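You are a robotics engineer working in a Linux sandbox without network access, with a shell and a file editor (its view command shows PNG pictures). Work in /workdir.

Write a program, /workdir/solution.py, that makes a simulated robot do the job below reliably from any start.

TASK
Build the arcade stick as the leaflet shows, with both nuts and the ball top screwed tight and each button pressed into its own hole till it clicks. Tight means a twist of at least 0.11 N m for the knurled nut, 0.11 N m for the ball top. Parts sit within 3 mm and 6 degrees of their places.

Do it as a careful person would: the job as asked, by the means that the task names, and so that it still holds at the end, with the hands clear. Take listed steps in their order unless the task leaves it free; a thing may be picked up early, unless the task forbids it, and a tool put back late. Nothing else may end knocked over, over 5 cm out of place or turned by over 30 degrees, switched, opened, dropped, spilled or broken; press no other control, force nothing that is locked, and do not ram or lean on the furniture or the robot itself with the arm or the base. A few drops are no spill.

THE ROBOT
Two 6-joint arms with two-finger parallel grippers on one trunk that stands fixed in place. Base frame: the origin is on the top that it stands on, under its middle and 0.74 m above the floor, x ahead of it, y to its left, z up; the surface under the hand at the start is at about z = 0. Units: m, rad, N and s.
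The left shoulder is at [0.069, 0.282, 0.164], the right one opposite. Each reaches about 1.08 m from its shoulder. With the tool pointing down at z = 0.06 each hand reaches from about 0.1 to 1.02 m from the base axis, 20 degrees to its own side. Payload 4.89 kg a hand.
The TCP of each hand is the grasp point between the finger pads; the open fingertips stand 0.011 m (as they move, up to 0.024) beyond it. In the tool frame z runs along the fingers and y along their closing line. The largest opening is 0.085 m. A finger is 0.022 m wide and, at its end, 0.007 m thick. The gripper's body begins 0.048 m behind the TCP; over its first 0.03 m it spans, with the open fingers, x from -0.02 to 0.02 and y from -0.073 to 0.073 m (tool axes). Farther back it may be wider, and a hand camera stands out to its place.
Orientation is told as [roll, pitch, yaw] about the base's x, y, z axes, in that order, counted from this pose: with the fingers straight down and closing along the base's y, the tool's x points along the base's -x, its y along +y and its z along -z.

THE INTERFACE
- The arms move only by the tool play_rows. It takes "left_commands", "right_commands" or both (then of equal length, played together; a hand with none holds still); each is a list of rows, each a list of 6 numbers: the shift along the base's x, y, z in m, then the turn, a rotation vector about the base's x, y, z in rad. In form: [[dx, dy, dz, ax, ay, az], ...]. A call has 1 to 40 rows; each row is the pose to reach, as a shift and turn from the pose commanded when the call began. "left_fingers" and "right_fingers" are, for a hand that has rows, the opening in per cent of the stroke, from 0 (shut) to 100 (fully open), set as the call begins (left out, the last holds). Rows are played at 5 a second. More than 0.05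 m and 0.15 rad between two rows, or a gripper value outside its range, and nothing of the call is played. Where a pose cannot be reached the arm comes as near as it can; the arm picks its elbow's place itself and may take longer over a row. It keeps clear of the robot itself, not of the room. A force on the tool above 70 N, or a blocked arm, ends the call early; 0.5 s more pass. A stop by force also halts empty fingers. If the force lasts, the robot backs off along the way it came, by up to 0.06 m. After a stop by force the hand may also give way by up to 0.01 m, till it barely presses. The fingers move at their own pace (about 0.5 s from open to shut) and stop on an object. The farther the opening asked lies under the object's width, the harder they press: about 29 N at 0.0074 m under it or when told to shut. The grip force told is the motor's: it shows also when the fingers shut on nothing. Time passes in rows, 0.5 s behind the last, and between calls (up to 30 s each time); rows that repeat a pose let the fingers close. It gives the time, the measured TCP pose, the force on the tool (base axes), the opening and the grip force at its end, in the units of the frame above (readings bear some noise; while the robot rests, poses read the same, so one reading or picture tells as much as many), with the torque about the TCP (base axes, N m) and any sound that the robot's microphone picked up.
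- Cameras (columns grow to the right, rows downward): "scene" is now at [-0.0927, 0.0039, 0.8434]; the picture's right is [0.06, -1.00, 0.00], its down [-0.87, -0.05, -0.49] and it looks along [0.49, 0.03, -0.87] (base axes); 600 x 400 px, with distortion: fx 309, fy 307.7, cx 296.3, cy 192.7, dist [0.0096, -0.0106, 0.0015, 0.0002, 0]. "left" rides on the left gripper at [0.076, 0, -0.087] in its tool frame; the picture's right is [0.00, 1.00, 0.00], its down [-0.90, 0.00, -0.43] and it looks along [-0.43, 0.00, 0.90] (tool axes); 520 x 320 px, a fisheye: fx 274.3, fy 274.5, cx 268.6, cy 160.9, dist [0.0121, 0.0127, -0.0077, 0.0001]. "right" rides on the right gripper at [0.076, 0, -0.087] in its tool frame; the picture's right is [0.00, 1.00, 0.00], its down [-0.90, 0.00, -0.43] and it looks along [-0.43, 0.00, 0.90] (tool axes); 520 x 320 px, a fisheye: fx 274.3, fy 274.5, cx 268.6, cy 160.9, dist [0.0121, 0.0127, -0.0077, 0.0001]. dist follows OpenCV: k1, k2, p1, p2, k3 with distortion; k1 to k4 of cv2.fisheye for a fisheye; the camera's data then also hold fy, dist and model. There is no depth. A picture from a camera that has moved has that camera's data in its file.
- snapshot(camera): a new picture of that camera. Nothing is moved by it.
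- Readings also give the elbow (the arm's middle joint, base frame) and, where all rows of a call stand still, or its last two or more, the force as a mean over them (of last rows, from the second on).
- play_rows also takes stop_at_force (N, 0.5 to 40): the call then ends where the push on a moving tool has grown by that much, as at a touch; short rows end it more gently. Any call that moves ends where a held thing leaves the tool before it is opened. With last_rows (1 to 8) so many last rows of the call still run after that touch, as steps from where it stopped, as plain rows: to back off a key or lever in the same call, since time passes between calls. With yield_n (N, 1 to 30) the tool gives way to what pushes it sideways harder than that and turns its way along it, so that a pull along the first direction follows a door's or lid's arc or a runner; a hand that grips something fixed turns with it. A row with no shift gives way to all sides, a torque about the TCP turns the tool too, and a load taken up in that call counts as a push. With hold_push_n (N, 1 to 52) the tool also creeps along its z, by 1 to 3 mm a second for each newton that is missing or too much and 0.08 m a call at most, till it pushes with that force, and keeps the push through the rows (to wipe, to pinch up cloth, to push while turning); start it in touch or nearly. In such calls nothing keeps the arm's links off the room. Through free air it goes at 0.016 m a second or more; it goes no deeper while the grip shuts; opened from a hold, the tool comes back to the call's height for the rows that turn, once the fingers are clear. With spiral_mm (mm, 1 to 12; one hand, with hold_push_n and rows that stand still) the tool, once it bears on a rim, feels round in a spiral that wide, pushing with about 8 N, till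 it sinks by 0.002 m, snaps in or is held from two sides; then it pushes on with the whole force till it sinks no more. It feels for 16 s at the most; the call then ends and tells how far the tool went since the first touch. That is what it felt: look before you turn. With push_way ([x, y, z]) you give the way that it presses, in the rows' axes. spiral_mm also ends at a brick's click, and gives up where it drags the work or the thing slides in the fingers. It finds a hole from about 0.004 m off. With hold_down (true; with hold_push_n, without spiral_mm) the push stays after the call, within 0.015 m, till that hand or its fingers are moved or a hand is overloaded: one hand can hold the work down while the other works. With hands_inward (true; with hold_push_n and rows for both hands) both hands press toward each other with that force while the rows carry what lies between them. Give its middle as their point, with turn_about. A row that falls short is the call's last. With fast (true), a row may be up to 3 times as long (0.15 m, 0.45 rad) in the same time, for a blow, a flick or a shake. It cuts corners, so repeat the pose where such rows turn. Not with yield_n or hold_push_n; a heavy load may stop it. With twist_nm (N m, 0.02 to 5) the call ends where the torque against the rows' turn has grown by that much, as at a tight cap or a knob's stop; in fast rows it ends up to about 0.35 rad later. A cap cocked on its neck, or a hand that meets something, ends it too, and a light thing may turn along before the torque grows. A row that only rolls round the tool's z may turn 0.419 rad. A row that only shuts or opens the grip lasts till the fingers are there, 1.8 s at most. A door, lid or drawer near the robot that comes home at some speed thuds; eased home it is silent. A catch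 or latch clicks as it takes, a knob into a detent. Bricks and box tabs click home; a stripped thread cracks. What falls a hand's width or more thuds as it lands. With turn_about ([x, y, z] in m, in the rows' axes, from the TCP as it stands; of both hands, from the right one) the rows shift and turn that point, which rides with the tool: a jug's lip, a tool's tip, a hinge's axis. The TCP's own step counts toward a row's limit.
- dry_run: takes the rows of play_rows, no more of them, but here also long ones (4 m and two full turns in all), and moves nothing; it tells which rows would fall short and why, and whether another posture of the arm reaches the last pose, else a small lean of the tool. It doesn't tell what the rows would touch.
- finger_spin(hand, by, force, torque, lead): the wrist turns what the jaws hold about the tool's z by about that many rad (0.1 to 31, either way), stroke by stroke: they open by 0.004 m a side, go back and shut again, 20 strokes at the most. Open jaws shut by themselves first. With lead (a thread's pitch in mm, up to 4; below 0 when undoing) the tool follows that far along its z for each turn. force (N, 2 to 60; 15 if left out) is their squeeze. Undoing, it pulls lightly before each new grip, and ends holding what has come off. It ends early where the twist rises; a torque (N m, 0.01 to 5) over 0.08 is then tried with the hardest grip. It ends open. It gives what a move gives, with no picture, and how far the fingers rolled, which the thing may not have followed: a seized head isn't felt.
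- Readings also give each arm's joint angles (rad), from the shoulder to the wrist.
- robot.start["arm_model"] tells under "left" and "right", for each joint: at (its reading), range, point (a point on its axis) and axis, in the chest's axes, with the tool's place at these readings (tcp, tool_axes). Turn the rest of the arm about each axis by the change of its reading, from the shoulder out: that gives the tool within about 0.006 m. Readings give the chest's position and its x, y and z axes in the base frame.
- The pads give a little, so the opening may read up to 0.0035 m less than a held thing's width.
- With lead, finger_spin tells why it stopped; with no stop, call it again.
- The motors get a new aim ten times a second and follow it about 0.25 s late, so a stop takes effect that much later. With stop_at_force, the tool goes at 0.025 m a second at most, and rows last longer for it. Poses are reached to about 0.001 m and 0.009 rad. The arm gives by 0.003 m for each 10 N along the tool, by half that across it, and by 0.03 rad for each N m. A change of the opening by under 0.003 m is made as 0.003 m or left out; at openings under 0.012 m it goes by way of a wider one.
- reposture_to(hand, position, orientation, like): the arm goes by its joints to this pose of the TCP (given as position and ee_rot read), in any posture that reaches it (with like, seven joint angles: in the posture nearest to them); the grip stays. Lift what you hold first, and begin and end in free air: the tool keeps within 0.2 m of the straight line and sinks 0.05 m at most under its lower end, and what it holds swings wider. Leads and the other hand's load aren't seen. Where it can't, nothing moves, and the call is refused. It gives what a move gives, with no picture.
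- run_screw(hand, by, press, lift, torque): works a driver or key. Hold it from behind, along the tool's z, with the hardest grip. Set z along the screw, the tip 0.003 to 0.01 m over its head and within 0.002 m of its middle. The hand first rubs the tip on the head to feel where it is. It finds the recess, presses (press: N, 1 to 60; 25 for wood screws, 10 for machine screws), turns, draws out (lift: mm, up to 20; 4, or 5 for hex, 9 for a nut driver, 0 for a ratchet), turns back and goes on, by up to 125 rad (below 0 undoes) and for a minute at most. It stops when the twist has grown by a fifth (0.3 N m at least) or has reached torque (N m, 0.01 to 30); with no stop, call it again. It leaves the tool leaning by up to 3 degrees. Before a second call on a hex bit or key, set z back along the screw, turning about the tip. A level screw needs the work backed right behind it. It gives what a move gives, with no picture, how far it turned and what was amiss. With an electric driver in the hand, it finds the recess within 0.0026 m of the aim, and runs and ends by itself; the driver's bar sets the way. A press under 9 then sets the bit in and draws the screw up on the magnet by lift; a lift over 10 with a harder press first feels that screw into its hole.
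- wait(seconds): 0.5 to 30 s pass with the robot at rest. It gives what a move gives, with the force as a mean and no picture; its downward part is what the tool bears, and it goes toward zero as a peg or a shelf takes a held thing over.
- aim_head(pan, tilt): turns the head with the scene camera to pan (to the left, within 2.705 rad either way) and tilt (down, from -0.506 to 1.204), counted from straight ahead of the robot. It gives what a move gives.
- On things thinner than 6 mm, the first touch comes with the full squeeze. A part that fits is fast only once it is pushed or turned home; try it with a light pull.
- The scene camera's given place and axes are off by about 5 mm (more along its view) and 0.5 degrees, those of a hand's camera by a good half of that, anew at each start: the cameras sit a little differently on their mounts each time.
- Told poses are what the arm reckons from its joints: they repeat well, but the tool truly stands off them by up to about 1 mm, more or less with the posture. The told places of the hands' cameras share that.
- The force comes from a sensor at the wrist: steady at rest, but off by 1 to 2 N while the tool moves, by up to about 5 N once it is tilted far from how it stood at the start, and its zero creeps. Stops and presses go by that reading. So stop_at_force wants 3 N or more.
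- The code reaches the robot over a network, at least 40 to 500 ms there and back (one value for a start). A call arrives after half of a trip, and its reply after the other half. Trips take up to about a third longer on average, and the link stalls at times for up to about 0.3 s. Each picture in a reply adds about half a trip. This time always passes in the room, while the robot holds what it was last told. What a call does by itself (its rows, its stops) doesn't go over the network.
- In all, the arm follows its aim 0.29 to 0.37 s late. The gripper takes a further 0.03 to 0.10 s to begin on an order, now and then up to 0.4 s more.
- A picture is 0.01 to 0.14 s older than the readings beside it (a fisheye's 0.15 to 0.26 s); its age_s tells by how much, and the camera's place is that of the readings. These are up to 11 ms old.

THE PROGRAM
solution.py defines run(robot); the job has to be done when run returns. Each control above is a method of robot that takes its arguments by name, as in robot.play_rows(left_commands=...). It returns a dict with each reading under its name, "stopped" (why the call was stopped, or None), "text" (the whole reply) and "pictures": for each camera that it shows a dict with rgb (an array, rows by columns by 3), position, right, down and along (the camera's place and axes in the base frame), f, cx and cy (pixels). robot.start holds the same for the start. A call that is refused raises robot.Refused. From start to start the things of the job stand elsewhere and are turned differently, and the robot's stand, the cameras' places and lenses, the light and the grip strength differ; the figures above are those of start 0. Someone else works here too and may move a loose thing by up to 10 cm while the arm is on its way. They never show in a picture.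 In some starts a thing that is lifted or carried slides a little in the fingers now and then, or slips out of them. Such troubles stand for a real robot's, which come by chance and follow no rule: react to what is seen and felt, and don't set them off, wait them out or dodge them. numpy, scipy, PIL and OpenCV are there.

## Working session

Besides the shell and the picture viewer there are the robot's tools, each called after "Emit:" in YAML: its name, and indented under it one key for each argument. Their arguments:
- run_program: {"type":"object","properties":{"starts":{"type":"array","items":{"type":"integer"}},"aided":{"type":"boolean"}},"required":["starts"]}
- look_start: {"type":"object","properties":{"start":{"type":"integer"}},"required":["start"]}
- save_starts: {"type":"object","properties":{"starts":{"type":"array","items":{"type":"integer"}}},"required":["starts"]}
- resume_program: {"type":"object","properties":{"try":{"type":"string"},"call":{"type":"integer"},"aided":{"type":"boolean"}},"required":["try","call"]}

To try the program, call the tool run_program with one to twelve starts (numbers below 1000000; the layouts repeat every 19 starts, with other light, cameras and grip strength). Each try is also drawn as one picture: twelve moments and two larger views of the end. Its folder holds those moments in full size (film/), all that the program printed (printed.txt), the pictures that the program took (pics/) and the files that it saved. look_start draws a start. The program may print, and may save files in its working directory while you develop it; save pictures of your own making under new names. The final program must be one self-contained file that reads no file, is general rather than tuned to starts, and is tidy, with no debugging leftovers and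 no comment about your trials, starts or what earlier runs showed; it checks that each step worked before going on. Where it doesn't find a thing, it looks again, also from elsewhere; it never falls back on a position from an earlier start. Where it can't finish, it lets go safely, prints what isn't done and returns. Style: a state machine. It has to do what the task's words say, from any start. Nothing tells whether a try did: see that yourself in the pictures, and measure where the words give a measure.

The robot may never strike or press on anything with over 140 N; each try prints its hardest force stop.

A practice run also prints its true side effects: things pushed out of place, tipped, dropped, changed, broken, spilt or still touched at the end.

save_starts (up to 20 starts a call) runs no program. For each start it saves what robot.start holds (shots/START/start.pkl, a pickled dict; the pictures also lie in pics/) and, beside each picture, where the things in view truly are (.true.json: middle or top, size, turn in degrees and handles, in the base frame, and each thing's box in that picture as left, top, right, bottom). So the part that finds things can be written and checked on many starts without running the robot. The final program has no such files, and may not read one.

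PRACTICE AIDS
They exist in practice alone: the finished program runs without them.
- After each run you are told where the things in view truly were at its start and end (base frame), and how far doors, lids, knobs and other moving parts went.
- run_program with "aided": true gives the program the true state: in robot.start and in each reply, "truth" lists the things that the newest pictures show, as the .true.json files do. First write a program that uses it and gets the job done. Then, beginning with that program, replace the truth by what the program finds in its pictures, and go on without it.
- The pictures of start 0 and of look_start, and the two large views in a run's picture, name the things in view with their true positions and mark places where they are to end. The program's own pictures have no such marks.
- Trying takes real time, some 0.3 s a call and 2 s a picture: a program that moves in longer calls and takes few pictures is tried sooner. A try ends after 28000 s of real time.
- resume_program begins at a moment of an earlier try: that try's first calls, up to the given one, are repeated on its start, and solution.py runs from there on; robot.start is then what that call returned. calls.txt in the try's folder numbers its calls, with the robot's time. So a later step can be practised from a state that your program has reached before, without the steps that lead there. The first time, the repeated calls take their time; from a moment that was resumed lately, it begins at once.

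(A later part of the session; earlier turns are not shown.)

```bash
cd /workdir; cat dev/s3_room.py
```

```text
# ---------------------------------------------------------------- the workplace

CELL = 2 * MM
CORNER = np.array([-0.10, -0.80])
CELLS = np.stack(np.broadcast_arrays(CORNER[0] + CELL * np.arange(480)[:, None],
                                     CORNER[1] + CELL * np.arange(800)[None, :], 0.0), -1)

# Measured from the tray's middle: what bounds the bench, and the leaflet that leans on the back wall.
BENCH_HALF, BACK_WALL = 0.59, 0.35
LEAFLET_FOOT, LEAFLET_HALF, LEAFLET_SLOPE, LEAFLET_TOP = 0.155, 0.215, 1.98, 0.27
# Where the axes of the arm's links may go, clear of the rack on the left and of the sill on the right.
LINK_LEFT, LINK_RIGHT, LINK_AHEAD, LINK_RADIUS = 0.525, -0.51, 0.28, 0.065


def height_at(relief, points):
    cells = np.clip(np.round((points[..., :2] - CORNER) / CELL).astype(int), 0, np.array(relief.shape) - 1)
    return relief[cells[..., 0], cells[..., 1]]


def built_up(relief, blocks):
    """The relief with upright blocks on it, each as wide and as high as its points."""
    layer = np.zeros_like(relief)
    for points in sorted(blocks, key=lambda points: points[:, 2].max()):
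        corners = cv2.convexHull(((points[:, 1::-1] - CORNER[::-1]) / CELL * 16).astype(np.int32))
        cv2.fillConvexPoly(layer, corners, float(points[:, 2].max()), shift=4)
    return np.maximum(relief, layer)


def widened(relief, margin):
    size = 2 * round(margin / CELL) + 1
    return cv2.dilate(relief, cv2.getStructuringElement(cv2.MORPH_ELLIPSE, (size, size)))


def blocks_of(sighting):
    return [sighting.middle + block @ sighting.axes.T for block in sighting.kind.blocks]


def apart(first, second):
    return float(np.linalg.norm((first - second)[:2]))


class Room:
    """What is known of the bench: the tray, the case with what is on it, the cloth and the loose parts."""

    def __init__(self, tray, case, bases):
        self.case, self.bases = case, bases
        self.fitted, self.filled, self.loose = [], set(), []
        self.mislaid = None
        self.cloth = np.zeros(CELLS.shape[:2], np.uint8)
        self.set_tray(tray)

    def set_tray(self, tray):
        self.tray = tray
        x, y = np.moveaxis(((CELLS - tray.middle) @ tray.axes)[..., :2], -1, 0)
        within = np.minimum(TRAY.half[0] - np.abs(x), TRAY.half[1] - np.abs(y))
        self.floor = np.where(within > 0, TRAY.floor, 0.0).astype(np.float32)
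        ground = np.where((within > 0) & (within < TRAY.rim_width), TRAY.rim, self.floor)
        x, y = np.moveaxis((CELLS - tray.middle)[..., :2], -1, 0)
        leaflet = np.clip((x - LEAFLET_FOOT) * LEAFLET_SLOPE + 0.02, 0, LEAFLET_TOP)
        ground = np.where((np.abs(y) < LEAFLET_HALF) & (x > LEAFLET_FOOT), leaflet, ground)
        ground = np.where((np.abs(y) > BENCH_HALF) | (x > BACK_WALL), 2.0, ground)
        posts = [tray.middle + tray.axes @ [px, py, 0.0] + circle(radius, top) for px, py, radius, top in TRAY.pegs]
        posts += [at_height(base, 0.0) + circle(0.078, 0.22) for base in self.bases] + [circle(0.05, 0.22)]
        self.ground = built_up(ground.astype(np.float32), posts)

    def on_case(self, local):
        """A point given over the panel, in the case's axes."""
        return placed(self.case, local[:2], local[2])

    def fixed_relief(self):
        """The height everywhere of all but the loose things."""
        blocks = [placed(self.case, CASE_HALF * [[1, 1], [-1, 1], [-1, -1], [1, -1]])]
        blocks += [self.on_case([*(WELL + [0, reach]), 0]) + circle(2 * MM, STUD_HEIGHT)
                   for reach in (-STUD_REACH, STUD_REACH)]
        for kind, local in self.fitted:
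            blocks += blocks_of(Sighting(kind, self.on_case(local), yawed(self.case[3]), 1.0))
        return built_up(self.ground, blocks)

    def relief(self, without=None):
        """The height everywhere of everything, but for what was seen where the sighting `without` is."""
        folds = cv2.distanceTransform(self.cloth, cv2.DIST_L2, 3) * CELL
        relief = np.maximum(self.fixed_relief(), np.minimum(0.055, folds + 0.006 * self.cloth))
        others = [seen for seen in self.loose if seen.score > 0.45
                  and (without is None or apart(seen.middle, without.middle) > without.kind.span)]
        return built_up(relief, [block for seen in others for block in blocks_of(seen)])

    def overreach(self, links):
        """How far the arm's links lie beyond the space that is free for them."""
        if links is None:
            return 1.0
        local = links[1:] - self.tray.middle
        x, y, z = local.T
        slope = unit(np.array([1.0, 0.0, LEAFLET_SLOPE]))
        up = np.clip((local - [LEAFLET_FOOT, 0, 0]) @ slope, 0, LEAFLET_TOP / slope[2])
        nearest = up[:, None] * slope + np.column_stack([x * 0 + LEAFLET_FOOT, y.clip(-LEAFLET_HALF, LEAFLET_HALF), z * 0])
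        return max(0.0, y.max() - LINK_LEFT, LINK_RIGHT - y.min(), x.max() - LINK_AHEAD, 0.09 - z.min(),
                   LINK_RADIUS - np.linalg.norm(local - nearest, axis=1).min())

    def over_case(self, point):
        return bool((np.abs(localised(self.case, point)) < CASE_HALF).all())

    def hole_at(self, point):
        """The name of the empty hole under this point, if there is one."""
        return next((name for name in HOLES if name not in self.filled
                     and np.linalg.norm(localised(self.case, point) - hole(name)) < 0.007), None)

    def supports(self, kind, point):
        """The heights of what a part at this point may rest on."""
        if self.over_case(point):
            sunk = [PANEL_Z - 0.019] if kind in BUTTONS.values() and self.hole_at(point) else []
            return [PANEL_Z, PANEL_Z + (-0.022 if kind is LEVER else 0.0025)] + sunk
        heights = [float(height_at(self.floor, point))]
        if kind is WASHER and apart(point, self.tray.middle + self.tray.axes @ TRAY.pedestal) < 0.02:
            return [TRAY.pedestal[2]] + heights
        near = height_at(self.ground, point + circle(0.004, 0.0))
        return heights + [TRAY.rim] * bool(np.isclose(near, TRAY.rim).any())

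    # -- looking

    def recognise(self, kind, views, guess, thorough):
        """The best fit among the ways in which the part may rest about here."""
        sight = unit(guess.middle - views[-1].eye)
        ways = [guess.axes if kind in (LEVER, BALL) else np.eye(3)]
        for tilt in kind.tilts if thorough else ():
            ways += [leaning(yaw, tilt) for yaw in np.radians(np.arange(0, 360, 30 if tilt < 3 else 360))]
        fits = []
        for floor, axes in itertools.product(self.supports(kind, guess.middle), ways):
            middle = guess.middle + sight * (floor + kind.rest(axes[:, 2]) - guess.middle[2]) / sight[2]
            turning = kind is LEVER or abs(axes[2, 2]) < 0.9 and kind is not BALL
            moves = freedom((5, 5, 2 * (kind is BALL and len(views) > 1)), (0, 0, 10 * turning))
            seen = fit(kind, views, middle, axes, moves, (7, 4, 2, 2))
            fits.append((seen.score + 0.06 * (axes[2, 2] > 0.9), len(fits), seen))
        return max(fits)[2]

    def identify(self, lead, views, kinds):
        """The part as near views show it, or None if they show nothing or another of these kinds."""
        guess = self.recognise(lead.kind, views[-1:], lead, False)
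        rivals = [self.recognise(kind, views, start, True) for kind in set(kinds) if kind.colour == lead.kind.colour
                  for start in (lead, guess)]
        seen = max(rivals, key=lambda seen: seen.score)
        if seen.score < 0.55 and lead.kind is self.mislaid and len(lead.kind.tilts):
            for yaw, tilt in itertools.product(np.radians(np.arange(0, 360, 45)), np.radians([30, 65, 115, 150])):
                propped = fit(lead.kind, views, seen.middle, leaning(yaw, tilt), freedom((5, 5, 5), (15, 15, 15)), (7, 4, 3, 2, 2))
                rivals.append(propped._replace(score=propped.score - 0.1))
            seen = max(rivals, key=lambda seen: seen.score)
        return seen if seen.kind is lead.kind and seen.score > 0.38 and any(has_colour(view, seen) for view in views) else None

    def on_spot(self, view, kind, seat, most):
        """The part if the view shows it at its seat or up to `most` over it, else None."""
        moves = freedom((1, 1, 0), (0, 0, 1)) if kind is LEVER else freedom((0.4, 0.4, 3))
        fits = [fit(kind, [view], seat + rise * UP, yawed(self.case[3]), moves, (4, 3, 2))
                for rise in np.arange(0, most + MM, 3.2 * MM)]
        fits = [seen for seen in fits if apart(seen.middle, seat) < 2 * MM and seen.middle[2] > seat[2] - 3 * MM
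                and seen.score > 0.45 and has_colour(view, seen)]
        return max(fits, key=lambda seen: seen.score - 3 * (seen.middle[2] - seat[2]), default=None)

    def notice(self, view, kinds):
        """Notes the parts of these kinds that the view shows, and where the cloth lies."""
        middle = view.eye + np.clip(view.on_plane(view.centre, 0.0) - view.eye, -0.2, 0.2)
        flat, _, pixels = view.plan_view(view.rgb, at_height(middle, 0.02), (0.3, 0.3), 1.5 * MM)
        fixed = self.fixed_relief()

        def open_spots(kind, strength, least, count, rise):
            """The strongest spots, at this height over the bench or, for a mislaid part, over the case."""
            spots = []
            for peak in peaks(strength * view.shows(pixels), 6, least, 80):
                high = view.on_plane(pixels[peak], PANEL_Z + rise)
                spots.append(high if kind is self.mislaid and self.over_case(high)
                             else view.on_plane(pixels[peak], TRAY.floor + rise))
            return [spot for spot in spots if self.is_open(view, kind, spot, fixed)][:count]

        self.loose = [self.seen_again(view, old) if self.is_open(view, old.kind, old.middle, fixed) else old
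                      for old in self.loose]
        self.loose = [seen for seen in self.loose if seen.score > 0.3]
        for kind in sorted(set(kinds) - {LEVER}, key=lambda kind: kind.name):
            strength = blobs(tint(flat, kind.colour), min(kind.radius, 0.014) * 0.7 / (1.5 * MM))
            for spot in open_spots(kind, strength, 0.035, 10 if kind is self.mislaid else 5, max(kind.foot, 0.008)):
                guess = Sighting(kind, spot, np.eye(3), 0.0)
                seen = self.recognise(kind, [view], guess, False)
                self.note(view, seen if seen.score > 0.65 else self.recognise(kind, [view], guess, True), fixed)
        if LEVER in kinds:
            holes = open_spots(LEVER, blobs(tint(flat, "black"), 1.5), 0.06, 25, LEVER.foot)
            for first, second in itertools.combinations(holes, 2):
                if abs(np.linalg.norm(first - second) - 2 * STUD_REACH) < 0.005:
                    axes = yawed(math.atan2(*(first - second)[1::-1]) + math.pi / 2)
                    guess = Sighting(LEVER, (first + second) / 2, axes, 0.0)
                    self.note(view, self.recognise(LEVER, [view], guess, False), fixed)
        self.note_cloth(view)

    def seen_again(self, view, old):
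        """The sighting, weighed with what this view shows there."""
        if view.shows(view.pixels(old.middle + old.kind.points[::7] @ old.axes.T)).mean() < 0.8:
            return old
        new = fit(old.kind, [view], old.middle, old.axes, freedom((3, 3, 0), (0, 0, 3)), (5, 3, 2))
        score = new.score * has_colour(view, new)
        return (new if score > 0.6 else old)._replace(score=(old.score + score) / 2)

    def is_open(self, view, kind, point, fixed):
        """Whether such a part may lie at this point, and the view reaches it past all that is fixed."""
        if self.over_case(point):
            behind = view.on_plane(view.pixels(point), PANEL_Z)
            if kind is not self.mislaid or kind.colour == "black" and self.hole_at(behind):
                return False
            point = at_height(point, max(point[2], PANEL_Z))
        sight = point + (view.eye - point) * np.linspace(0, 0.8, 30)[:, None]
        return bool(np.linalg.norm(view.eye - point) < 0.45 and point[0] > CORNER[0]
                    and (height_at(fixed, sight) < sight[:, 2] + 0.004).all())

    def note(self, view, seen, fixed):
        """Keeps a fair sighting, unless as good a one is known there."""
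        same = [old for old in self.loose if old.kind is seen.kind and apart(old.middle, seen.middle) < 0.014]
        least = 0.4 if seen.axes[2, 2] > 0.9 or seen.kind is self.mislaid else 0.5
        if (seen.score > max([least] + [old.score + 0.2 for old in same]) and has_colour(view, seen)
                and self.is_open(view, seen.kind, seen.middle, fixed)):
            self.forget(seen.middle, seen.kind)
            self.loose.append(seen._replace(score=0.9 * seen.score))

    def forget(self, point, kind=None):
        self.loose = [old for old in self.loose if apart(old.middle, point) >= 0.014 or kind not in (None, old.kind)]

    def note_cloth(self, view):
        pixels = view.pixels(CELLS + 0.008 * UP)
        rgb = sample(view.rgb, pixels)
        steep = np.linalg.norm(CELLS[..., :2] - view.eye[:2], axis=-1) < 0.8 * view.eye[2]
        shown = steep & view.shows(pixels) & (tint(rgb, "red") < 0.5)
        self.cloth[shown] = tint(rgb, "teal")[shown] > 0.3
        self.cloth = cv2.morphologyEx(self.cloth, cv2.MORPH_OPEN, np.ones((3, 3)))

    def leads(self, kind):
        """The sightings of this kind, the most trustworthy first."""
        def trust(seen):
            rivals = [old.score for old in self.loose if apart(old.middle, seen.middle) < 0.014]
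            return 2 * seen.score - max(rivals)

        return sorted((seen for seen in self.loose if seen.kind is kind), key=trust, reverse=True)


def shows_colour(view, colour, point):
    """Whether a button of this colour fills the hole under the point."""
    rgb = sample(view.rgb, view.pixels(point + circle(0.007, 0.0)))
    if colour == "white":
        return bool(np.median(rgb.min(1)) > 0.4 * np.percentile(view.rgb.min(2), 85))
    return bool(tint(rgb[None], colour).mean() > 0.5)


def has_colour(view, seen):
    """Whether the inside of the outline has the part's colour."""
    if seen.kind is LEVER:
        return True
    points, _, _ = seen.kind.outline(view, seen.middle, seen.axes)
    pixels = view.pixels(points[:48])
    rings = pixels.mean(0) + (pixels - pixels.mean(0)) * np.array([0.45, 0.6, 0.75, 1.35])[:, None, None]
    rgb = sample(view.rgb, rings)
    shade = tint(rgb, seen.kind.colour)
    if COLOURS[seen.kind.colour][1]:
        return shade[:3].mean() > 0.5
    colourful = np.median(np.ptp(rgb[:3], axis=-1) / (rgb[:3].max(-1) + 20))
    return colourful < 0.2 and np.mean(np.median(shade[:3], axis=0) > shade[3] + 0.12) > 0.55
```

```bash
cd /workdir; cat dev/s4_arm.py; cat dev/s5_plan.py
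```

```text
# ---------------------------------------------------------------- an arm

UPPER_ARM, FOREARM, WRIST_OFFSET, WRIST_LINK, HAND_LENGTH = 0.425, 0.392, 0.134, 0.100, 0.242
ROLL_LIMIT = 2.9
HAND_SPHERES = np.array([(0, 0, 130, 55), (-80, 0, 95, 40), (0, 45, 55, 35), (0, -45, 55, 35),
                         (0, 40, 0, 22), (0, -40, 0, 22), (0, 0, -10, 22)]) * MM


class Arm:
    """One arm, with the pose that it was last told and its camera's measured mounting."""

    def __init__(self, job, hand):
        self.job, self.hand, self.side = job, hand, SIDE[hand]
        self.shoulder = np.array(job.reply["chest position"]) + job.reply["arm_model"][hand]["point"][0]
        self.mount, self.held, self.bumps = None, None, []
        self.sync()

    def read(self, name):
        return np.array(self.job.reply[f"{self.hand}_{name}"], float)

    @property
    def position(self):
        return self.read("position")

    @property
    def attitude(self):
        return Rotation.from_euler("xyz", self.read("ee_rot")).as_matrix()

    @property
    def width(self):
        return float(self.read("width"))

    def sync(self, share=1.0):
        """Moves the reckoned commanded pose toward the measured one."""
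        if share == 1.0:
            self.aim, self.aim_attitude = self.position, self.attitude
        else:
            self.aim = self.aim + share * (self.position - self.aim)
            self.aim_attitude = turn(share * turn_vector(self.attitude @ self.aim_attitude.T)) @ self.aim_attitude

    # -- kinematics

    def wrist_frame(self, position, back):
        """The wrist's middle, the arm's plane and the axis from which the hand's roll is counted."""
        wrist = position + HAND_LENGTH * back
        out = (wrist - self.shoulder)[:2]
        pan = math.atan2(out[1], out[0]) + self.side * math.asin(min(1.0, WRIST_OFFSET / np.linalg.norm(out)))
        return wrist, pan, unit(np.cross(heading(pan + math.pi / 2), back))

    def roll(self, position, attitude):
        zero = self.wrist_frame(position, attitude[:, 2])[2]
        return math.atan2(np.cross(zero, attitude[:, 0]) @ attitude[:, 2], zero @ attitude[:, 0])

    def rolled(self, position, back, roll):
        ahead = turn(back * roll) @ self.wrist_frame(position, back)[2]
        return np.stack([ahead, np.cross(back, ahead), back], 1)

    def links(self, position, attitude):
        """Points along the forearm and the wrist, or None where the arm cannot take the pose."""
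        wrist, pan, zero = self.wrist_frame(position, attitude[:, 2])
        across = heading(pan + math.pi / 2)
        knuckle = wrist - WRIST_LINK * zero
        reach, rise = (knuckle - self.shoulder) @ heading(pan), knuckle[2] - self.shoulder[2]
        span = math.hypot(reach, rise)
        if (not 0.14 < span < 0.80 or abs(attitude[:, 2] @ across) > 0.93
                or apart(wrist, self.shoulder) < 0.235):
            return None
        lift = math.atan2(rise, reach) + math.acos((UPPER_ARM ** 2 + span ** 2 - FOREARM ** 2) / (2 * UPPER_ARM * span))
        elbow = self.shoulder + UPPER_ARM * (math.cos(lift) * heading(pan) + math.sin(lift) * UP)
        end = knuckle + self.side * WRIST_OFFSET * across
        return np.vstack([np.linspace(elbow, end, 5), (end + knuckle) / 2, knuckle, wrist, wrist - 0.06 * attitude[:, 2]])

    def spheres(self, position, attitude):
        """The middles and the radii of spheres that roughly fill the arm and the hand."""
        links = self.links(position, attitude)
        links = np.empty((0, 3)) if links is None else links
        return (np.vstack([links, position + HAND_SPHERES[:, :3] @ attitude.T]),
                np.r_[np.full(len(links), LINK_RADIUS), HAND_SPHERES[:, 3]])

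    def line(self, position, attitude, step=0.04, start=None):
        """Poses along a straight line; the hand rolls the way that keeps its wrist in range."""
        first, first_attitude = start or (self.aim, self.aim_attitude)
        rolls = self.roll(first, first_attitude), self.roll(position, attitude)
        count = max(1, math.ceil(np.linalg.norm(position - first) / step))
        if np.linalg.norm(turn_vector(attitude @ first_attitude.T)) < 0.03 and abs(rolls[1] - rolls[0]) < 2.0:
            return [(first + (position - first) * k / count, attitude) for k in range(1, count + 1)]
        while True:
            poses = [(first, first_attitude)]
            for share in np.arange(1, count + 1) / count:
                place = first + (position - first) * share
                back = unit(first_attitude[:, 2] * (1 - share) + attitude[:, 2] * share)
                poses.append((place, self.rolled(place, back, rolls[0] * (1 - share) + rolls[1] * share)))
            most = max(np.linalg.norm(turn_vector(b[1] @ a[1].T)) for a, b in zip(poses, poses[1:]))
            if most < 0.14 or count > 120:
                return poses[1:]
            count = max(count + 1, math.ceil(count * most / 0.135))

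    # -- moves

    def rows(self, poses):
        """The poses as shifts and turns from the commanded one, the turns growing on past a half turn."""
        rows, last = [], np.zeros(3)
        for position, attitude in poses:
            twist = turn_vector(attitude @ self.aim_attitude.T)
            last = min(twist, twist - 2 * math.pi * unit(twist), key=lambda v: np.linalg.norm(v - last))
            rows.append([float(v) for v in (*(position - self.aim), *last)])
        return rows

    def can(self, poses, onward=()):
        poses = poses[::-1][::math.ceil(len(poses) / 14)][::-1] + list(onward)
        try:
            reply = self.job.robot.dry_run(**{f"{self.hand}_commands": self.rows(poses)})
        except self.job.robot.Refused:
            return False
        return "fall short" not in reply["text"]

    def play(self, poses, opening=None, **options):
        if opening is not None:
            options[f"{self.hand}_fingers"] = float(np.clip(100 * opening / STROKE, 0, 100))
        self.job.call("play_rows", **{f"{self.hand}_commands": self.rows(poses)}, **options)
        self.aim, self.aim_attitude = poses[-1]

    def follow(self, poses, opening=None, rest=1):
        """Moves through free air, and checks that the hand arrives."""
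        start, poses = (self.aim, self.aim_attitude), poses + poses[-1:] * rest
        size = math.ceil(len(poses) / math.ceil(len(poses) / 22))
        for first in range(0, len(poses), size):
            self.play(poses[first:first + size], opening)
            stopped, miss = self.job.reply["stopped"], self.miss((self.aim, self.aim_attitude))
            if stopped or miss > 5:
                self.sync()
                if stopped and not self.has_lost_hold():
                    self.back_off([start] + poses[:first + size])
                raise Trouble(f"the {self.hand} arm stopped short ({stopped})")
        self.sync(1.0 if miss > 1 else 0.3)

    def miss(self, pose):
        """How far the hand is from the pose, in units of its usual precision."""
        return max(np.linalg.norm(self.position - pose[0]) / MM,
                   np.linalg.norm(turn_vector(self.attitude @ pose[1].T)) / 0.008)

    def back_off(self, poses):
        """Notes where the wrist met something, and goes back a little along the way."""
        self.bumps.append(self.position + HAND_LENGTH * self.attitude[:, 2])
        earlier = poses[:1 + int(np.argmin([self.miss(pose) for pose in poses]))]
        self.play(self.line(*next((pose for pose in earlier[::-1] if self.miss(pose) > 40), poses[0]), 0.02))
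        self.sync()

    def has_lost_hold(self):
        return self.held is not None and self.width < 0.6 * self.held.kind.width

    def move(self, position=None, attitude=None, opening=None, step=0.04, rest=1):
        position = self.aim if position is None else np.asarray(position, float)
        attitude = self.aim_attitude if attitude is None else attitude
        self.follow(self.line(position, attitude, step), opening, rest)

    def settle(self, position, attitude):
        """Goes to a near pose, and makes up for what is missing there."""
        self.move(position, attitude, step=0.02, rest=2)
        for _ in range(2):
            if apart(self.position, position) > 0.3 * MM:
                self.sync()
                self.move(position, attitude)

    def touch(self, position, force, step=2 * MM):
        """Goes straight toward the position; tells whether it ended at a touch."""
        poses = self.line(position, self.aim_attitude, step)
        poses += poses[-1:]
        for first in range(0, len(poses), 40):
            self.play(poses[first:first + 40], stop_at_force=force)
            if self.job.reply["stopped"]:
                self.sync()
                if self.has_lost_hold():
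                    raise Trouble(f"the {self.held.kind.name} left the fingers")
                return True
        if np.linalg.norm(self.position - position) > 4 * MM:
            self.sync()
            raise Trouble(f"the {self.hand} arm stopped short")
        return False

    def feel_around(self):
        """Lets a part that bears on a rim feel its way in."""
        self.play([(self.aim, self.aim_attitude)] * 5, hold_push_n=5, spiral_mm=2)
        self.sync()

    def set_fingers(self, opening):
        self.play([(self.aim, self.aim_attitude)] * 4, opening)

    # -- what the hand holds and sees

    def to_base(self, seen):
        return seen._replace(middle=self.position + self.attitude @ seen.middle, axes=self.attitude @ seen.axes)

    def to_hand(self, seen):
        return seen._replace(middle=(seen.middle - self.position) @ self.attitude, axes=self.attitude.T @ seen.axes)

    def points(self, opening=None):
        """Points on the hand and on what it holds, in its own axes."""
        return np.vstack([hand_points(opening or self.width), *(blocks_of(self.held) if self.held else [])])

    def look(self, past_load=True):
        self.job.call("snapshot", camera=self.hand)
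        return self.view(past_load)

    def view(self, past_load=True):
        """The last picture, without the fingers and, if so asked, without what they hold."""
        view = View(self.job.pictures[self.hand], self.mount)
        for side in (1, -1):
            view.mask(self.position + finger_points(self.width, side) @ self.attitude.T)
        if self.held and past_load:
            view.mask(blocks_of(self.to_base(self.held))[0])
        return view


# ---------------------------------------------------------------- planning

Pose = namedtuple("Pose", "cost position attitude opening")

# How far the hand may lean over the bench with its camera on the upper side, and on the lower one.
LEAN_UP, LEAN_DOWN = math.radians(62), math.radians(40)
APPROACH = 0.06


def is_square(held):
    """Whether a part lies along the hand's axis, in the middle of the pads."""
    return held.axes[2, 2] > 0.997 and abs(held.middle[0]) < 2 * MM


def crowding(reliefs, points):
    """A cost for the nearness of these points to the relief, given as widened more and more."""
    depths = [(height_at(relief, points) - points[..., 2]).max() for relief in reliefs]
    return 8.0 * (depths[0] > 0) + 300 * max(depths[0], 0) + 1.0 * (depths[1] > 0) + 0.3 * (depths[2] > 0)


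def swept(position, attitude, opening):
    """The hand's points on its way to the pose along its own axis."""
    backs = np.array([0.0, 0.008, 0.02, 0.04, APPROACH])[:, None, None] * UP
    return position + (hand_points(opening) + backs) @ attitude.T


def rightings(held):
    """Leans of the hand that stand the held part more or less upright. Each has a cost for what tilt is left
    and for how far the part would fall, and the TCP's height over the floor at the touch."""
    twist = turn_vector(upright_axes(held.axes[:, 2]).T)
    full, hand = np.linalg.norm(twist), hand_points(held.kind.width)
    limit = LEAN_DOWN + (LEAN_UP - LEAN_DOWN) * max(0.0, unit(twist)[1])
    for lean in sorted({0.0, min(full, limit + 0.03), min(full, limit - 0.15), min(full, limit - 0.4)}):
        attitude = turn(unit(twist) * lean)
        part, lowest = (blocks_of(held)[0] @ attitude[2]).min(), (hand @ attitude[2]).min()
        cost = 6.0 * (full - lean) + 400 * max(0.0, part - lowest - 2 * MM)
        yield cost, attitude, -min(part + 3 * MM, lowest - 0.7 * MM)


class Planner:
    """Chooses grasps, places to set a part down, and ways between them."""

    def __init__(self, room, arms):
        self.room, self.arms = room, arms

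    def reliefs(self, without=None):
        relief = self.room.relief(without)
        return [widened(relief, margin * MM) for margin in (2, 4, 8)]

    def home(self, arm):
        return np.array([self.room.tray.middle[0] + 0.05, self.room.tray.middle[1] + 0.29 * arm.side, 0.24])

    def intrusion(self, arm, position, attitude):
        """How far the arm in this pose comes too near the room, the other arm or where it once met something."""
        other = self.arms[arm is self.arms[0]]
        mine, theirs = arm.spheres(position, attitude), other.spheres(other.aim, other.aim_attitude)
        gaps = np.linalg.norm(mine[0][:, None] - theirs[0], axis=-1) - mine[1][:, None] - theirs[1]
        wrist = position + HAND_LENGTH * attitude[:, 2]
        return max(self.room.overreach(arm.links(position, attitude)), 0.015 - gaps.min(),
                   *(0.025 - np.linalg.norm(wrist - bump) for bump in arm.bumps))

    def allows(self, arm, position, attitude, approach=0.0):
        return all(abs(arm.roll(place, attitude)) < ROLL_LIMIT and self.intrusion(arm, place, attitude) == 0
                   for place in [position, position + approach * attitude[:, 2]][:1 + bool(approach)])

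    def route(self, arm, position, attitude, opening=None, onward=None):
        """The lowest clear way to the pose from which the hand can go `onward`, or None."""
        relief, points = widened(self.room.relief(), 0.008), arm.points(opening)
        start, refusals = (arm.aim, arm.aim_attitude), 0
        allowed = self.intrusion(arm, *start) + 0.005

        def is_clear(pose):
            hand = pose[0] + points @ pose[1].T
            return (height_at(relief, hand) < hand[:, 2] - 0.008).all()

        for hub, height in itertools.product((False, True), (0.0, 0.10, 0.125, 0.15, 0.18, 0.24)):
            stops = [(at_height(arm.aim, max(height, arm.aim[2])), arm.aim_attitude)]
            stops += [(at_height(self.home(arm), max(height, 0.15)), np.eye(3))] * hub
            stops += [(at_height(position, max(height, position[2])), attitude), (position, attitude)]
            legs = [arm.line(*stop, start=last) for last, stop in zip([start] + stops, stops)]
            poses = [pose for leg in legs for pose in leg + leg[-1:] * (len(leg) > 1)]
            if (refusals > hub or not all(is_clear(pose) for leg in legs[1:] for pose in leg)
                    or any(self.intrusion(arm, *pose) > allowed for pose in poses)):
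                continue
            if arm.can(poses, [] if onward is None else arm.line(onward, attitude, start=stops[-1])):
                return poses
            refusals = hub + 1
        return None

    def best(self, arm, poses):
        """The cheapest pose that the arm can come up to along the hand's axis, with the way to its approach."""
        poses, failed = list(poses), 0
        relief = widened(self.room.relief(), 0.008)
        costs = np.array([pose.cost for pose in poses])
        wrists = np.array([pose.position + HAND_LENGTH * pose.attitude[:, 2] for pose in poses])
        while failed < 16 and np.isfinite(costs).any():
            index = costs.argmin()
            pose, costs[index] = poses[index], np.inf
            if not self.allows(arm, pose.position, pose.attitude, APPROACH):
                continue
            for approach in (APPROACH, 0.09, 0.12):
                before = pose.position + approach * pose.attitude[:, 2]
                hand = before + arm.points(pose.opening) @ pose.attitude.T
                if (height_at(relief, hand) < hand[:, 2] - 0.008).all():
                    way = self.route(arm, before, pose.attitude, pose.opening, pose.position)
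                    if way:
                        return pose, way
                    break
            costs += 0.8 * (np.linalg.norm(wrists - wrists[index], axis=1) < 0.03)
            failed += 1
        raise Trouble(f"no way for the {arm.hand} arm")

    def effort(self, arm, position, attitude):
        roll = arm.roll(position, attitude)
        return 0.08 * abs(roll) + 0.05 * abs(roll - arm.roll(arm.aim, arm.aim_attitude))

    def grasps(self, arm, seen, shun=None):
        """Ways to take the part: straight down if it stands, else leaning toward its top so as to right it."""
        kind, axis = seen.kind, seen.axes[:, 2]
        reliefs, lean = self.reliefs(seen), angle_between(axis, UP)
        floor = max(seen.middle[2] - kind.rest(axis), PANEL_Z * self.room.over_case(seen.middle))
        floor -= 0.004 * (kind is WASHER and 0.012 < floor < PANEL_Z - MM)
        target, toward = seen.middle + kind.level * axis, math.atan2(axis[1], axis[0])
        if kind is LEVER:
            yaws = math.atan2(*seen.axes[1::-1, 0]) + np.array([0.5, -0.5]) * math.pi
        elif 0.3 < lean < 2.9 and kind is not BALL:
            yaws = toward + np.array([0.0, math.pi])
        else:
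            yaws = toward + np.radians(np.arange(0, 360, 10))
        reach = kind.reach if lean < 0.3 else min(kind.reach, 0.5 * kind.radius)
        for yaw, tilt in itertools.product(yaws, np.radians([0, 17, 30, 40, 50, 60, -17, -30, -40])):
            attitude = leaning(yaw, tilt)
            ahead, back = attitude[:, 0], attitude[:, 2]
            if not self.allows(arm, target + 0.02 * back, attitude):
                continue
            effort = self.effort(arm, target, attitude) + 0.5 * abs(tilt)
            effort += 0.0 if shun is None else 4.0 * abs(attitude[:, 1] @ shun)
            lowest = floor + (0.4 if kind is WASHER else 1.2) * MM + 0.011 * abs(ahead[2])
            for slide in np.array([0, 4, -4, 7, -7] if kind is not BALL else [0]) * MM:
                depth = min(reach, (target[2] + slide * ahead[2] - lowest) / back[2])
                position = target + slide * ahead + (tip_depth(kind.width) - depth) * back
                held = seen._replace(middle=(seen.middle - position) @ attitude, axes=attitude.T @ seen.axes)
                cost = effort + 120 * abs(slide) + 1500 * max(0.0, min(reach, 3 * MM) - depth)
                cost += 2.0 * (tilt != 0 or not is_square(held)) + min(way[0] for way in rightings(held))
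                for gap, dearer in ((0.010, 0.0), (0.005, 0.4)) if depth > 0 else ():
                    opening = kind.width + gap
                    yield Pose(cost + dearer + crowding(reliefs, swept(position, attitude, opening)),
                               position, attitude, opening)

    def free_spots(self, arm, count=8):
        """Points on the tray's floor, on the arm's side, that are far from everything, and how far."""
        level = np.abs(self.room.relief() - TRAY.floor) < MM
        room = cv2.distanceTransform(level.astype(np.uint8), cv2.DIST_L2, 5) * CELL
        own = arm.side * (CELLS[..., 1] - self.room.tray.middle[1]) > -0.03
        room *= own & (np.linalg.norm(CELLS[..., :2] - arm.shoulder[:2], axis=-1) > 0.26)
        spots = []
        for _ in range(count):
            cell = np.unravel_index(room.argmax(), room.shape)
            spots.append((CELLS[cell] + TRAY.floor * UP, float(room[cell])))
            room *= np.linalg.norm(CELLS - CELLS[cell], axis=-1) > 0.03
        return spots

    def set_downs(self, arm):
        """Ways to set the held part on a free spot, as nearly upright as may be."""
        held, reliefs = arm.held, self.reliefs()
        opening = held.kind.width + 0.008
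        for (spot, room), (cost, lean, height) in itertools.product(self.free_spots(arm), rightings(held)):
            cost += 60 * max(0.0, held.kind.radius + 0.03 - room) + 10 * (room < held.kind.radius + 0.004)
            for yaw in np.radians(np.arange(0, 360, 15)):
                attitude = yawed(yaw) @ lean
                position = at_height(spot - attitude @ held.middle, spot[2] + height)
                load = position + (blocks_of(held)[0] @ attitude.T + 0.006 * UP)
                points = np.vstack([*swept(position, attitude, opening), load])
                yield Pose(cost + self.effort(arm, position, attitude) + crowding(reliefs, points),
                           position, attitude, opening)
```

```bash
cd /workdir; sed -n 1,290p dev/s6_job.py
```

```text
# ---------------------------------------------------------------- the job

# Heights are those of the part's foot over the panel, in mm: where it meets the top of what it goes on or
# in, how low it must get in the fingers and how low it may, and where it ends. `push` is the force (N) at
# which lowering ends, `lead` the pitch (mm) of its thread. A step without a spot goes on the lever's shaft.
Step = namedtuple("Step", "kind hole spot entry inside lowest seat push lead")
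STEPS = ([Step(LEVER, None, WELL, 0, -27.5, -33, -29.5, 4, 0)]
         + [Step(NUT, None, WELL + [0, reach], 9, 8.3, 5, 2.5, 4, 0.7) for reach in (-STUD_REACH, STUD_REACH)]
         + [Step(COVER, None, None, 44, 27, 0, 2.5, 7, 0), Step(WASHER, None, None, 44, 27, 3, 2.5, 5, 0),
            Step(BALL, None, None, 44, 42.6, 38, 35, 4, 1.0)]
         + [Step(BUTTONS[name], name, hole(name), 0, -3, -6.5, -20, 8, 0)
            for name in ("red", "yellow", "green", "start", "orange", "blue", "white")])
TIGHT, THREAD_TURN = 0.16, (31.0, 46.0)
BUTTON_TOP, MOST_PUSH = 0.008, 55.0
MOST_TROUBLES, MOST_REGRIPS, MOST_TIME = 12, 7, 9000.0

# Views of the case (yaw, height, tilt), and of the bench from the tray's middle (x, y to the side, yaw, tilt).
CASE_VIEWS = ((0.0, 0.14, 0.4), (1.0, 0.13, 0.0), (-0.6, 0.11, 0.0), (-2.2, 0.13, 0.0),
              (0.4, 0.17, 0.25), (-1.4, 0.16, 0.0), (2.0, 0.16, 0.0), (0.0, 0.16, 0.0))
BENCH_VIEWS = ((0.12, 0.14, 0, 0.2), (0.12, 0.34, 0, 0.1), (-0.02, 0.36, 0, 0.35), (-0.06, 0.33, 0, 0.8),
               (-0.06, 0.14, 0, 0.35))
OTHER_VIEWS = ((-0.05, 0.0, 0, 0.6), (0.12, 0.0, 0, 0.2), (0.20, 0.33, 0, -0.2), (0.12, 0.36, -1.57, 0.5),
               (-0.05, 0.36, -1.2, 0.6), (-0.13, 0.20, -0.9, 0.8), (0.0, 0.22, -1.57, 0.3), (-0.10, 0.42, -0.5, 0.9),
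               (0.08, 0.08, 2.4, 0.0), (0.02, 0.15, 1.57, 0.3))
# Where one hand shows the ball to the other, from the tray's middle.
MEETING = np.array([0.02, 0.0, 0.26])


class Progress:
    """What has been tried and reached in the present step."""

    def __init__(self):
        self.troubles = self.regrips = 0
        self.target = self.last_place = self.lookouts = self.shun = None
        self.refuted, self.ball_axis = [], UP
        self.plumb = self.hole_seen = self.placed = self.fast = False
        self.turned = 0.0


class Job:
    """The state machine. Each state does one thing, checks it, and returns the next state."""

    def __init__(self, robot):
        self.robot, self.reply, self.pictures = robot, dict(robot.start), dict(robot.start["pictures"])
        self.arms = [Arm(self, hand) for hand in HANDS]
        self.arm, self.room, self.planner = self.arms[0], None, None
        self.steps, self.shaft, self.progress = list(STEPS), WELL, Progress()

    def call(self, name, **arguments):
        try:
            reply = getattr(self.robot, name)(**arguments)
        except self.robot.Refused as refusal:
            raise Trouble(f"{name} was refused: {refusal}") from None
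        self.reply = {**self.reply, "stopped": None, **reply}
        self.pictures.update(reply.get("pictures") or {})

    def run(self):
        state = self.orient
        while state:
            state = self.advance(state)

    def advance(self, state):
        try:
            return state()
        except (Trouble, ValueError) as trouble:
            print(f"{state.__name__}: {trouble}")
            self.progress.troubles += 1
            return self.recover if self.progress.troubles < MOST_TROUBLES and self.reply["time"] < MOST_TIME else self.finish

    # -- helpers

    @property
    def step(self):
        return self.steps[0]

    @property
    def wanted(self):
        return [step.kind for step in self.steps]

    @property
    def spot(self):
        return self.shaft if self.step.spot is None else self.step.spot

    def over_spot(self, height):
        """The middle of the step's part when its foot is this many mm over the panel."""
        return self.room.on_case([*self.spot, height * MM + self.step.kind.foot])

    def other(self, arm):
        return self.arms[arm is self.arms[0]]

    def nearer(self, point):
        return self.arms[bool(point[1] < self.room.tray.middle[1])]

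    def try_go(self, arm, position, attitude, opening=None):
        way = self.planner.allows(arm, position, attitude) and self.planner.route(arm, position, attitude, opening)
        if way:
            arm.follow(way, opening)
        return bool(way)

    def go(self, arm, position, attitude, opening=None, rises=1):
        """Goes to the pose or, with `rises`, to the first clear one of so many over it."""
        if not any(self.try_go(arm, position + 0.015 * rise * UP, attitude, opening) for rise in range(rises)):
            raise Trouble(f"no way for the {arm.hand} arm")

    def park(self, arm):
        if arm.miss((self.planner.home(arm), np.eye(3))) > 10:
            self.go(arm, self.planner.home(arm), np.eye(3))

    def use(self, arm):
        self.park(self.other(arm))
        self.arm = arm

    def scan(self):
        view = self.arm.look()
        self.room.notice(view, self.wanted)
        return view

    def scan_from(self, x, y, yaw, tilt):
        arm = self.arm
        position = at_height(self.room.tray.middle + [x, y * arm.side, 0.0], 0.2)
        return self.scan() if self.try_go(arm, position, leaning(yaw * arm.side, tilt), STROKE) else None

    def locate_case(self, view):
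        """Measures the case anew, for it slides when worked on; tells whether the view shows enough of it."""
        room = self.room
        outline = panel_outline(room.filled, not room.fitted)
        pose, edges = fit_panel(view, room.case, outline)
        if len(edges[0]) < 45:
            score, pose = search_panel(view, room.filled, not room.fitted, room.case, (0.26, 0.26))
            pose, edges = fit_panel(view, pose, outline)
            if score < 0.6 or len(edges[0]) < 60:
                return False
        room.case = pose
        return True

    def view_case(self):
        """A view of the whole panel, with the case measured in it."""
        arm = self.arm
        for height in (0.15, 0.19):
            for attitude in self.attitudes_across():
                position = at_height(self.room.case, height) + 0.03 * attitude[:, 0]
                if self.try_go(arm, position, attitude, None if arm.held else STROKE):
                    view = arm.look()
                    if self.locate_case(view):
                        return view
        raise Trouble("the case is not in sight")

    def attitudes_across(self):
        """The hand's two attitudes in which the fingers close along the case's length, the easier one first."""
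        position = at_height(self.room.case, 0.1)
        return sorted((yawed(self.room.case[3] + side * math.pi / 2) for side in (1, -1)),
                      key=lambda attitude: self.planner.effort(self.arm, position, attitude))

    def working_attitude(self):
        """The hand's attitude over the step's place; for a button, one that clears what is on the case."""
        arm, step, position = self.arm, self.step, at_height(self.over_spot(0), 0.088)
        reliefs = self.planner.reliefs()

        def cost(attitude):
            near = crowding(reliefs, swept(position, attitude, step.kind.width + 0.01)) if step.hole else 0.0
            return near + self.planner.effort(arm, position, attitude) + 20 * (not self.planner.allows(arm, position, attitude))

        return min([yawed(k * math.pi / 12) for k in range(24)] if step.hole else self.attitudes_across(), key=cost)

    def let_go(self, opening):
        self.arm.held = None
        self.arm.set_fingers(opening)

    # -- states: getting to know the bench

    def orient(self):
        """Finds the tray and the case with the head's camera."""
        view = View(self.pictures["scene"])
        tray = search_tray(view)
        score, case = search_panel(view, (), True, tray.middle, (0.3, 0.45))
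        if tray.score < 0.45 or score < 0.7:
            turn_aside = self.progress.troubles % 3 - 1
            for arm in self.arms:
                arm.move([0.48, (0.28 + 0.03 * turn_aside) * arm.side, 0.34], np.eye(3))
            self.call("aim_head", pan=0.15 * turn_aside, tilt=1.05)
            self.call("snapshot", camera="scene")
            raise Trouble("the tray and the case are not both in sight")
        self.room = Room(tray, case, [arm.shoulder for arm in self.arms])
        self.planner = Planner(self.room, self.arms)
        return self.calibrate

    def calibrate(self):
        """Measures how a hand's camera is mounted, on the case's holes."""
        arm = next(arm for arm in self.arms[::-1] if arm.mount is None)
        self.use(arm)
        pictures, edges, pose = [], [], self.room.case
        for yaw, height, tilt in CASE_VIEWS:
            position = at_height(pose, height) + (0.01 + 0.05 * tilt) * heading(yaw * arm.side)
            if len(pictures) < 4 and self.try_go(arm, position, leaning(yaw * arm.side, tilt), STROKE):
                view = arm.look()
                rough = search_panel(view, (), True, pose, (0.17, 0.17) if pictures else (0.26, 0.26))[1]
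                rough, seen = fit_panel(view, rough, panel_outline((), True), free_height=True)
                if len(seen[0]) > 60:
                    pose, pictures, edges = rough, pictures + [view.picture], edges + [seen]
        if len(pictures) < 3:
            raise Trouble("the case is not in sight")
        pose, mount, miss = fit_mount(pictures, edges, pose)
        if miss > 0.4:
            raise Trouble(f"the {arm.hand} camera's views of the case disagree")
        tray = self.room.tray
        self.room.set_tray(tray._replace(middle=tray.middle + at_height(pose - self.room.case, 0.0).clip(-0.015, 0.015)))
        self.room.case, arm.mount = pose, mount
        return self.survey

    def survey(self):
        """Looks over the arm's half of the bench."""
        views = [view for view in (self.scan_from(*place) for place in BENCH_VIEWS) if view]
        tray = self.room.tray
        if views:
            self.room.set_tray(fit(TRAY, views, tray.middle, tray.axes, freedom((8, 8, 0), (0, 0, 1)), (9, 6, 4, 2)))
        return self.calibrate if self.other(self.arm).mount is None else self.find

    # -- states: getting a part in hand

    def find(self):
        """Follows the best lead to the step's part, and measures the part from near by."""
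        kind, progress = self.step.kind, self.progress
        leads = [lead for lead in self.room.leads(kind) if all(apart(lead.middle, old) > 0.01 for old in progress.refuted)]
        if not leads or leads[0].score < (0.35 if progress.lookouts == [] else 0.45):
            return self.search
        lead = leads[0]
        progress.refuted.append(lead.middle)
        if progress.last_place is None:
            progress.last_place = lead.middle
        seen = self.examine(lead)
        self.room.forget(lead.middle, kind)
        if seen is None:
            return self.find
        self.room.forget(seen.middle)
        self.room.loose.append(seen)
        progress.target, progress.last_place, progress.lookouts, progress.refuted = seen, seen.middle, None, []
        return self.pick

    def examine(self, lead):
        """The part as three near views show it, or None if the lead was false."""
        kind, views = lead.kind, []
        standing = lead if kind is LEVER else lead._replace(axes=np.eye(3))
        for arm in (self.nearer(lead.middle), self.other(self.nearer(lead.middle))):
            self.use(arm)
            try:
                grasp, way = self.planner.best(arm, self.planner.grasps(arm, standing, self.progress.shun))
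                break
            except Trouble:
                continue
        else:
            return None
        for offset in ((0.025, 0.05, 0.01), (0.025, -0.05, 0.01), (0.05, 0, 0.02), (0, 0, 0.05)):
            if len(views) < 2 and self.try_go(arm, way[-1][0] + grasp.attitude @ offset, grasp.attitude, grasp.opening):
                views.append(self.scan())
        self.go(arm, way[-1][0], grasp.attitude, grasp.opening, rises=3)
        views.append(self.scan())
        near = [seen for seen in self.room.leads(kind) if apart(seen.middle, lead.middle) < 0.025]
        seen = self.room.identify(near[0] if near else lead, views, self.wanted)
        if seen and kind is BALL:
            way_in, clear = max((ball_hole(view, seen.middle) for view in views), key=lambda found: found[1])
            seen = seen._replace(axes=upright_axes(-way_in if clear > 0.3 else self.progress.ball_axis))
        return seen

    def search(self):
        """Looks from one more place: first about where the part was last, then all over the bench."""
        progress = self.progress
        if progress.lookouts is None:
            last = self.room.tray.middle if progress.last_place is None else progress.last_place
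            arm, (x, y, _) = self.nearer(last), last - self.room.tray.middle
            progress.lookouts = [(arm, x + ahead, abs(y) + aside, 0.0, tilt) for ahead, aside, tilt in
                                 ((0.04, 0, 0.1), (-0.03, 0.06, 0.35), (0.10, -0.06, 0.0))]
            progress.lookouts += [(each, *place) for each in (arm, self.other(arm)) for place in BENCH_VIEWS + OTHER_VIEWS]
        if not progress.lookouts:
            progress.lookouts, progress.refuted, self.room.mislaid = None, [], self.step.kind
            progress.troubles += 3
            raise Trouble(f"the {self.step.kind.name} is nowhere to be seen")
        arm, *place = progress.lookouts.pop(0)
        self.use(arm)
        self.scan_from(*place)
        return self.find

    def pick(self):
        """Takes the part, and checks that it is between the pads and comes up freely."""
        arm, progress, seen = self.arm, self.progress, self.progress.target
        grasp, way = self.planner.best(arm, self.planner.grasps(arm, seen, progress.shun))
        arm.follow(way, grasp.opening)
        if arm.touch(grasp.position, 8, 4 * MM):
            arm.bumps.append(grasp.position + HAND_LENGTH * grasp.attitude[:, 2])
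```

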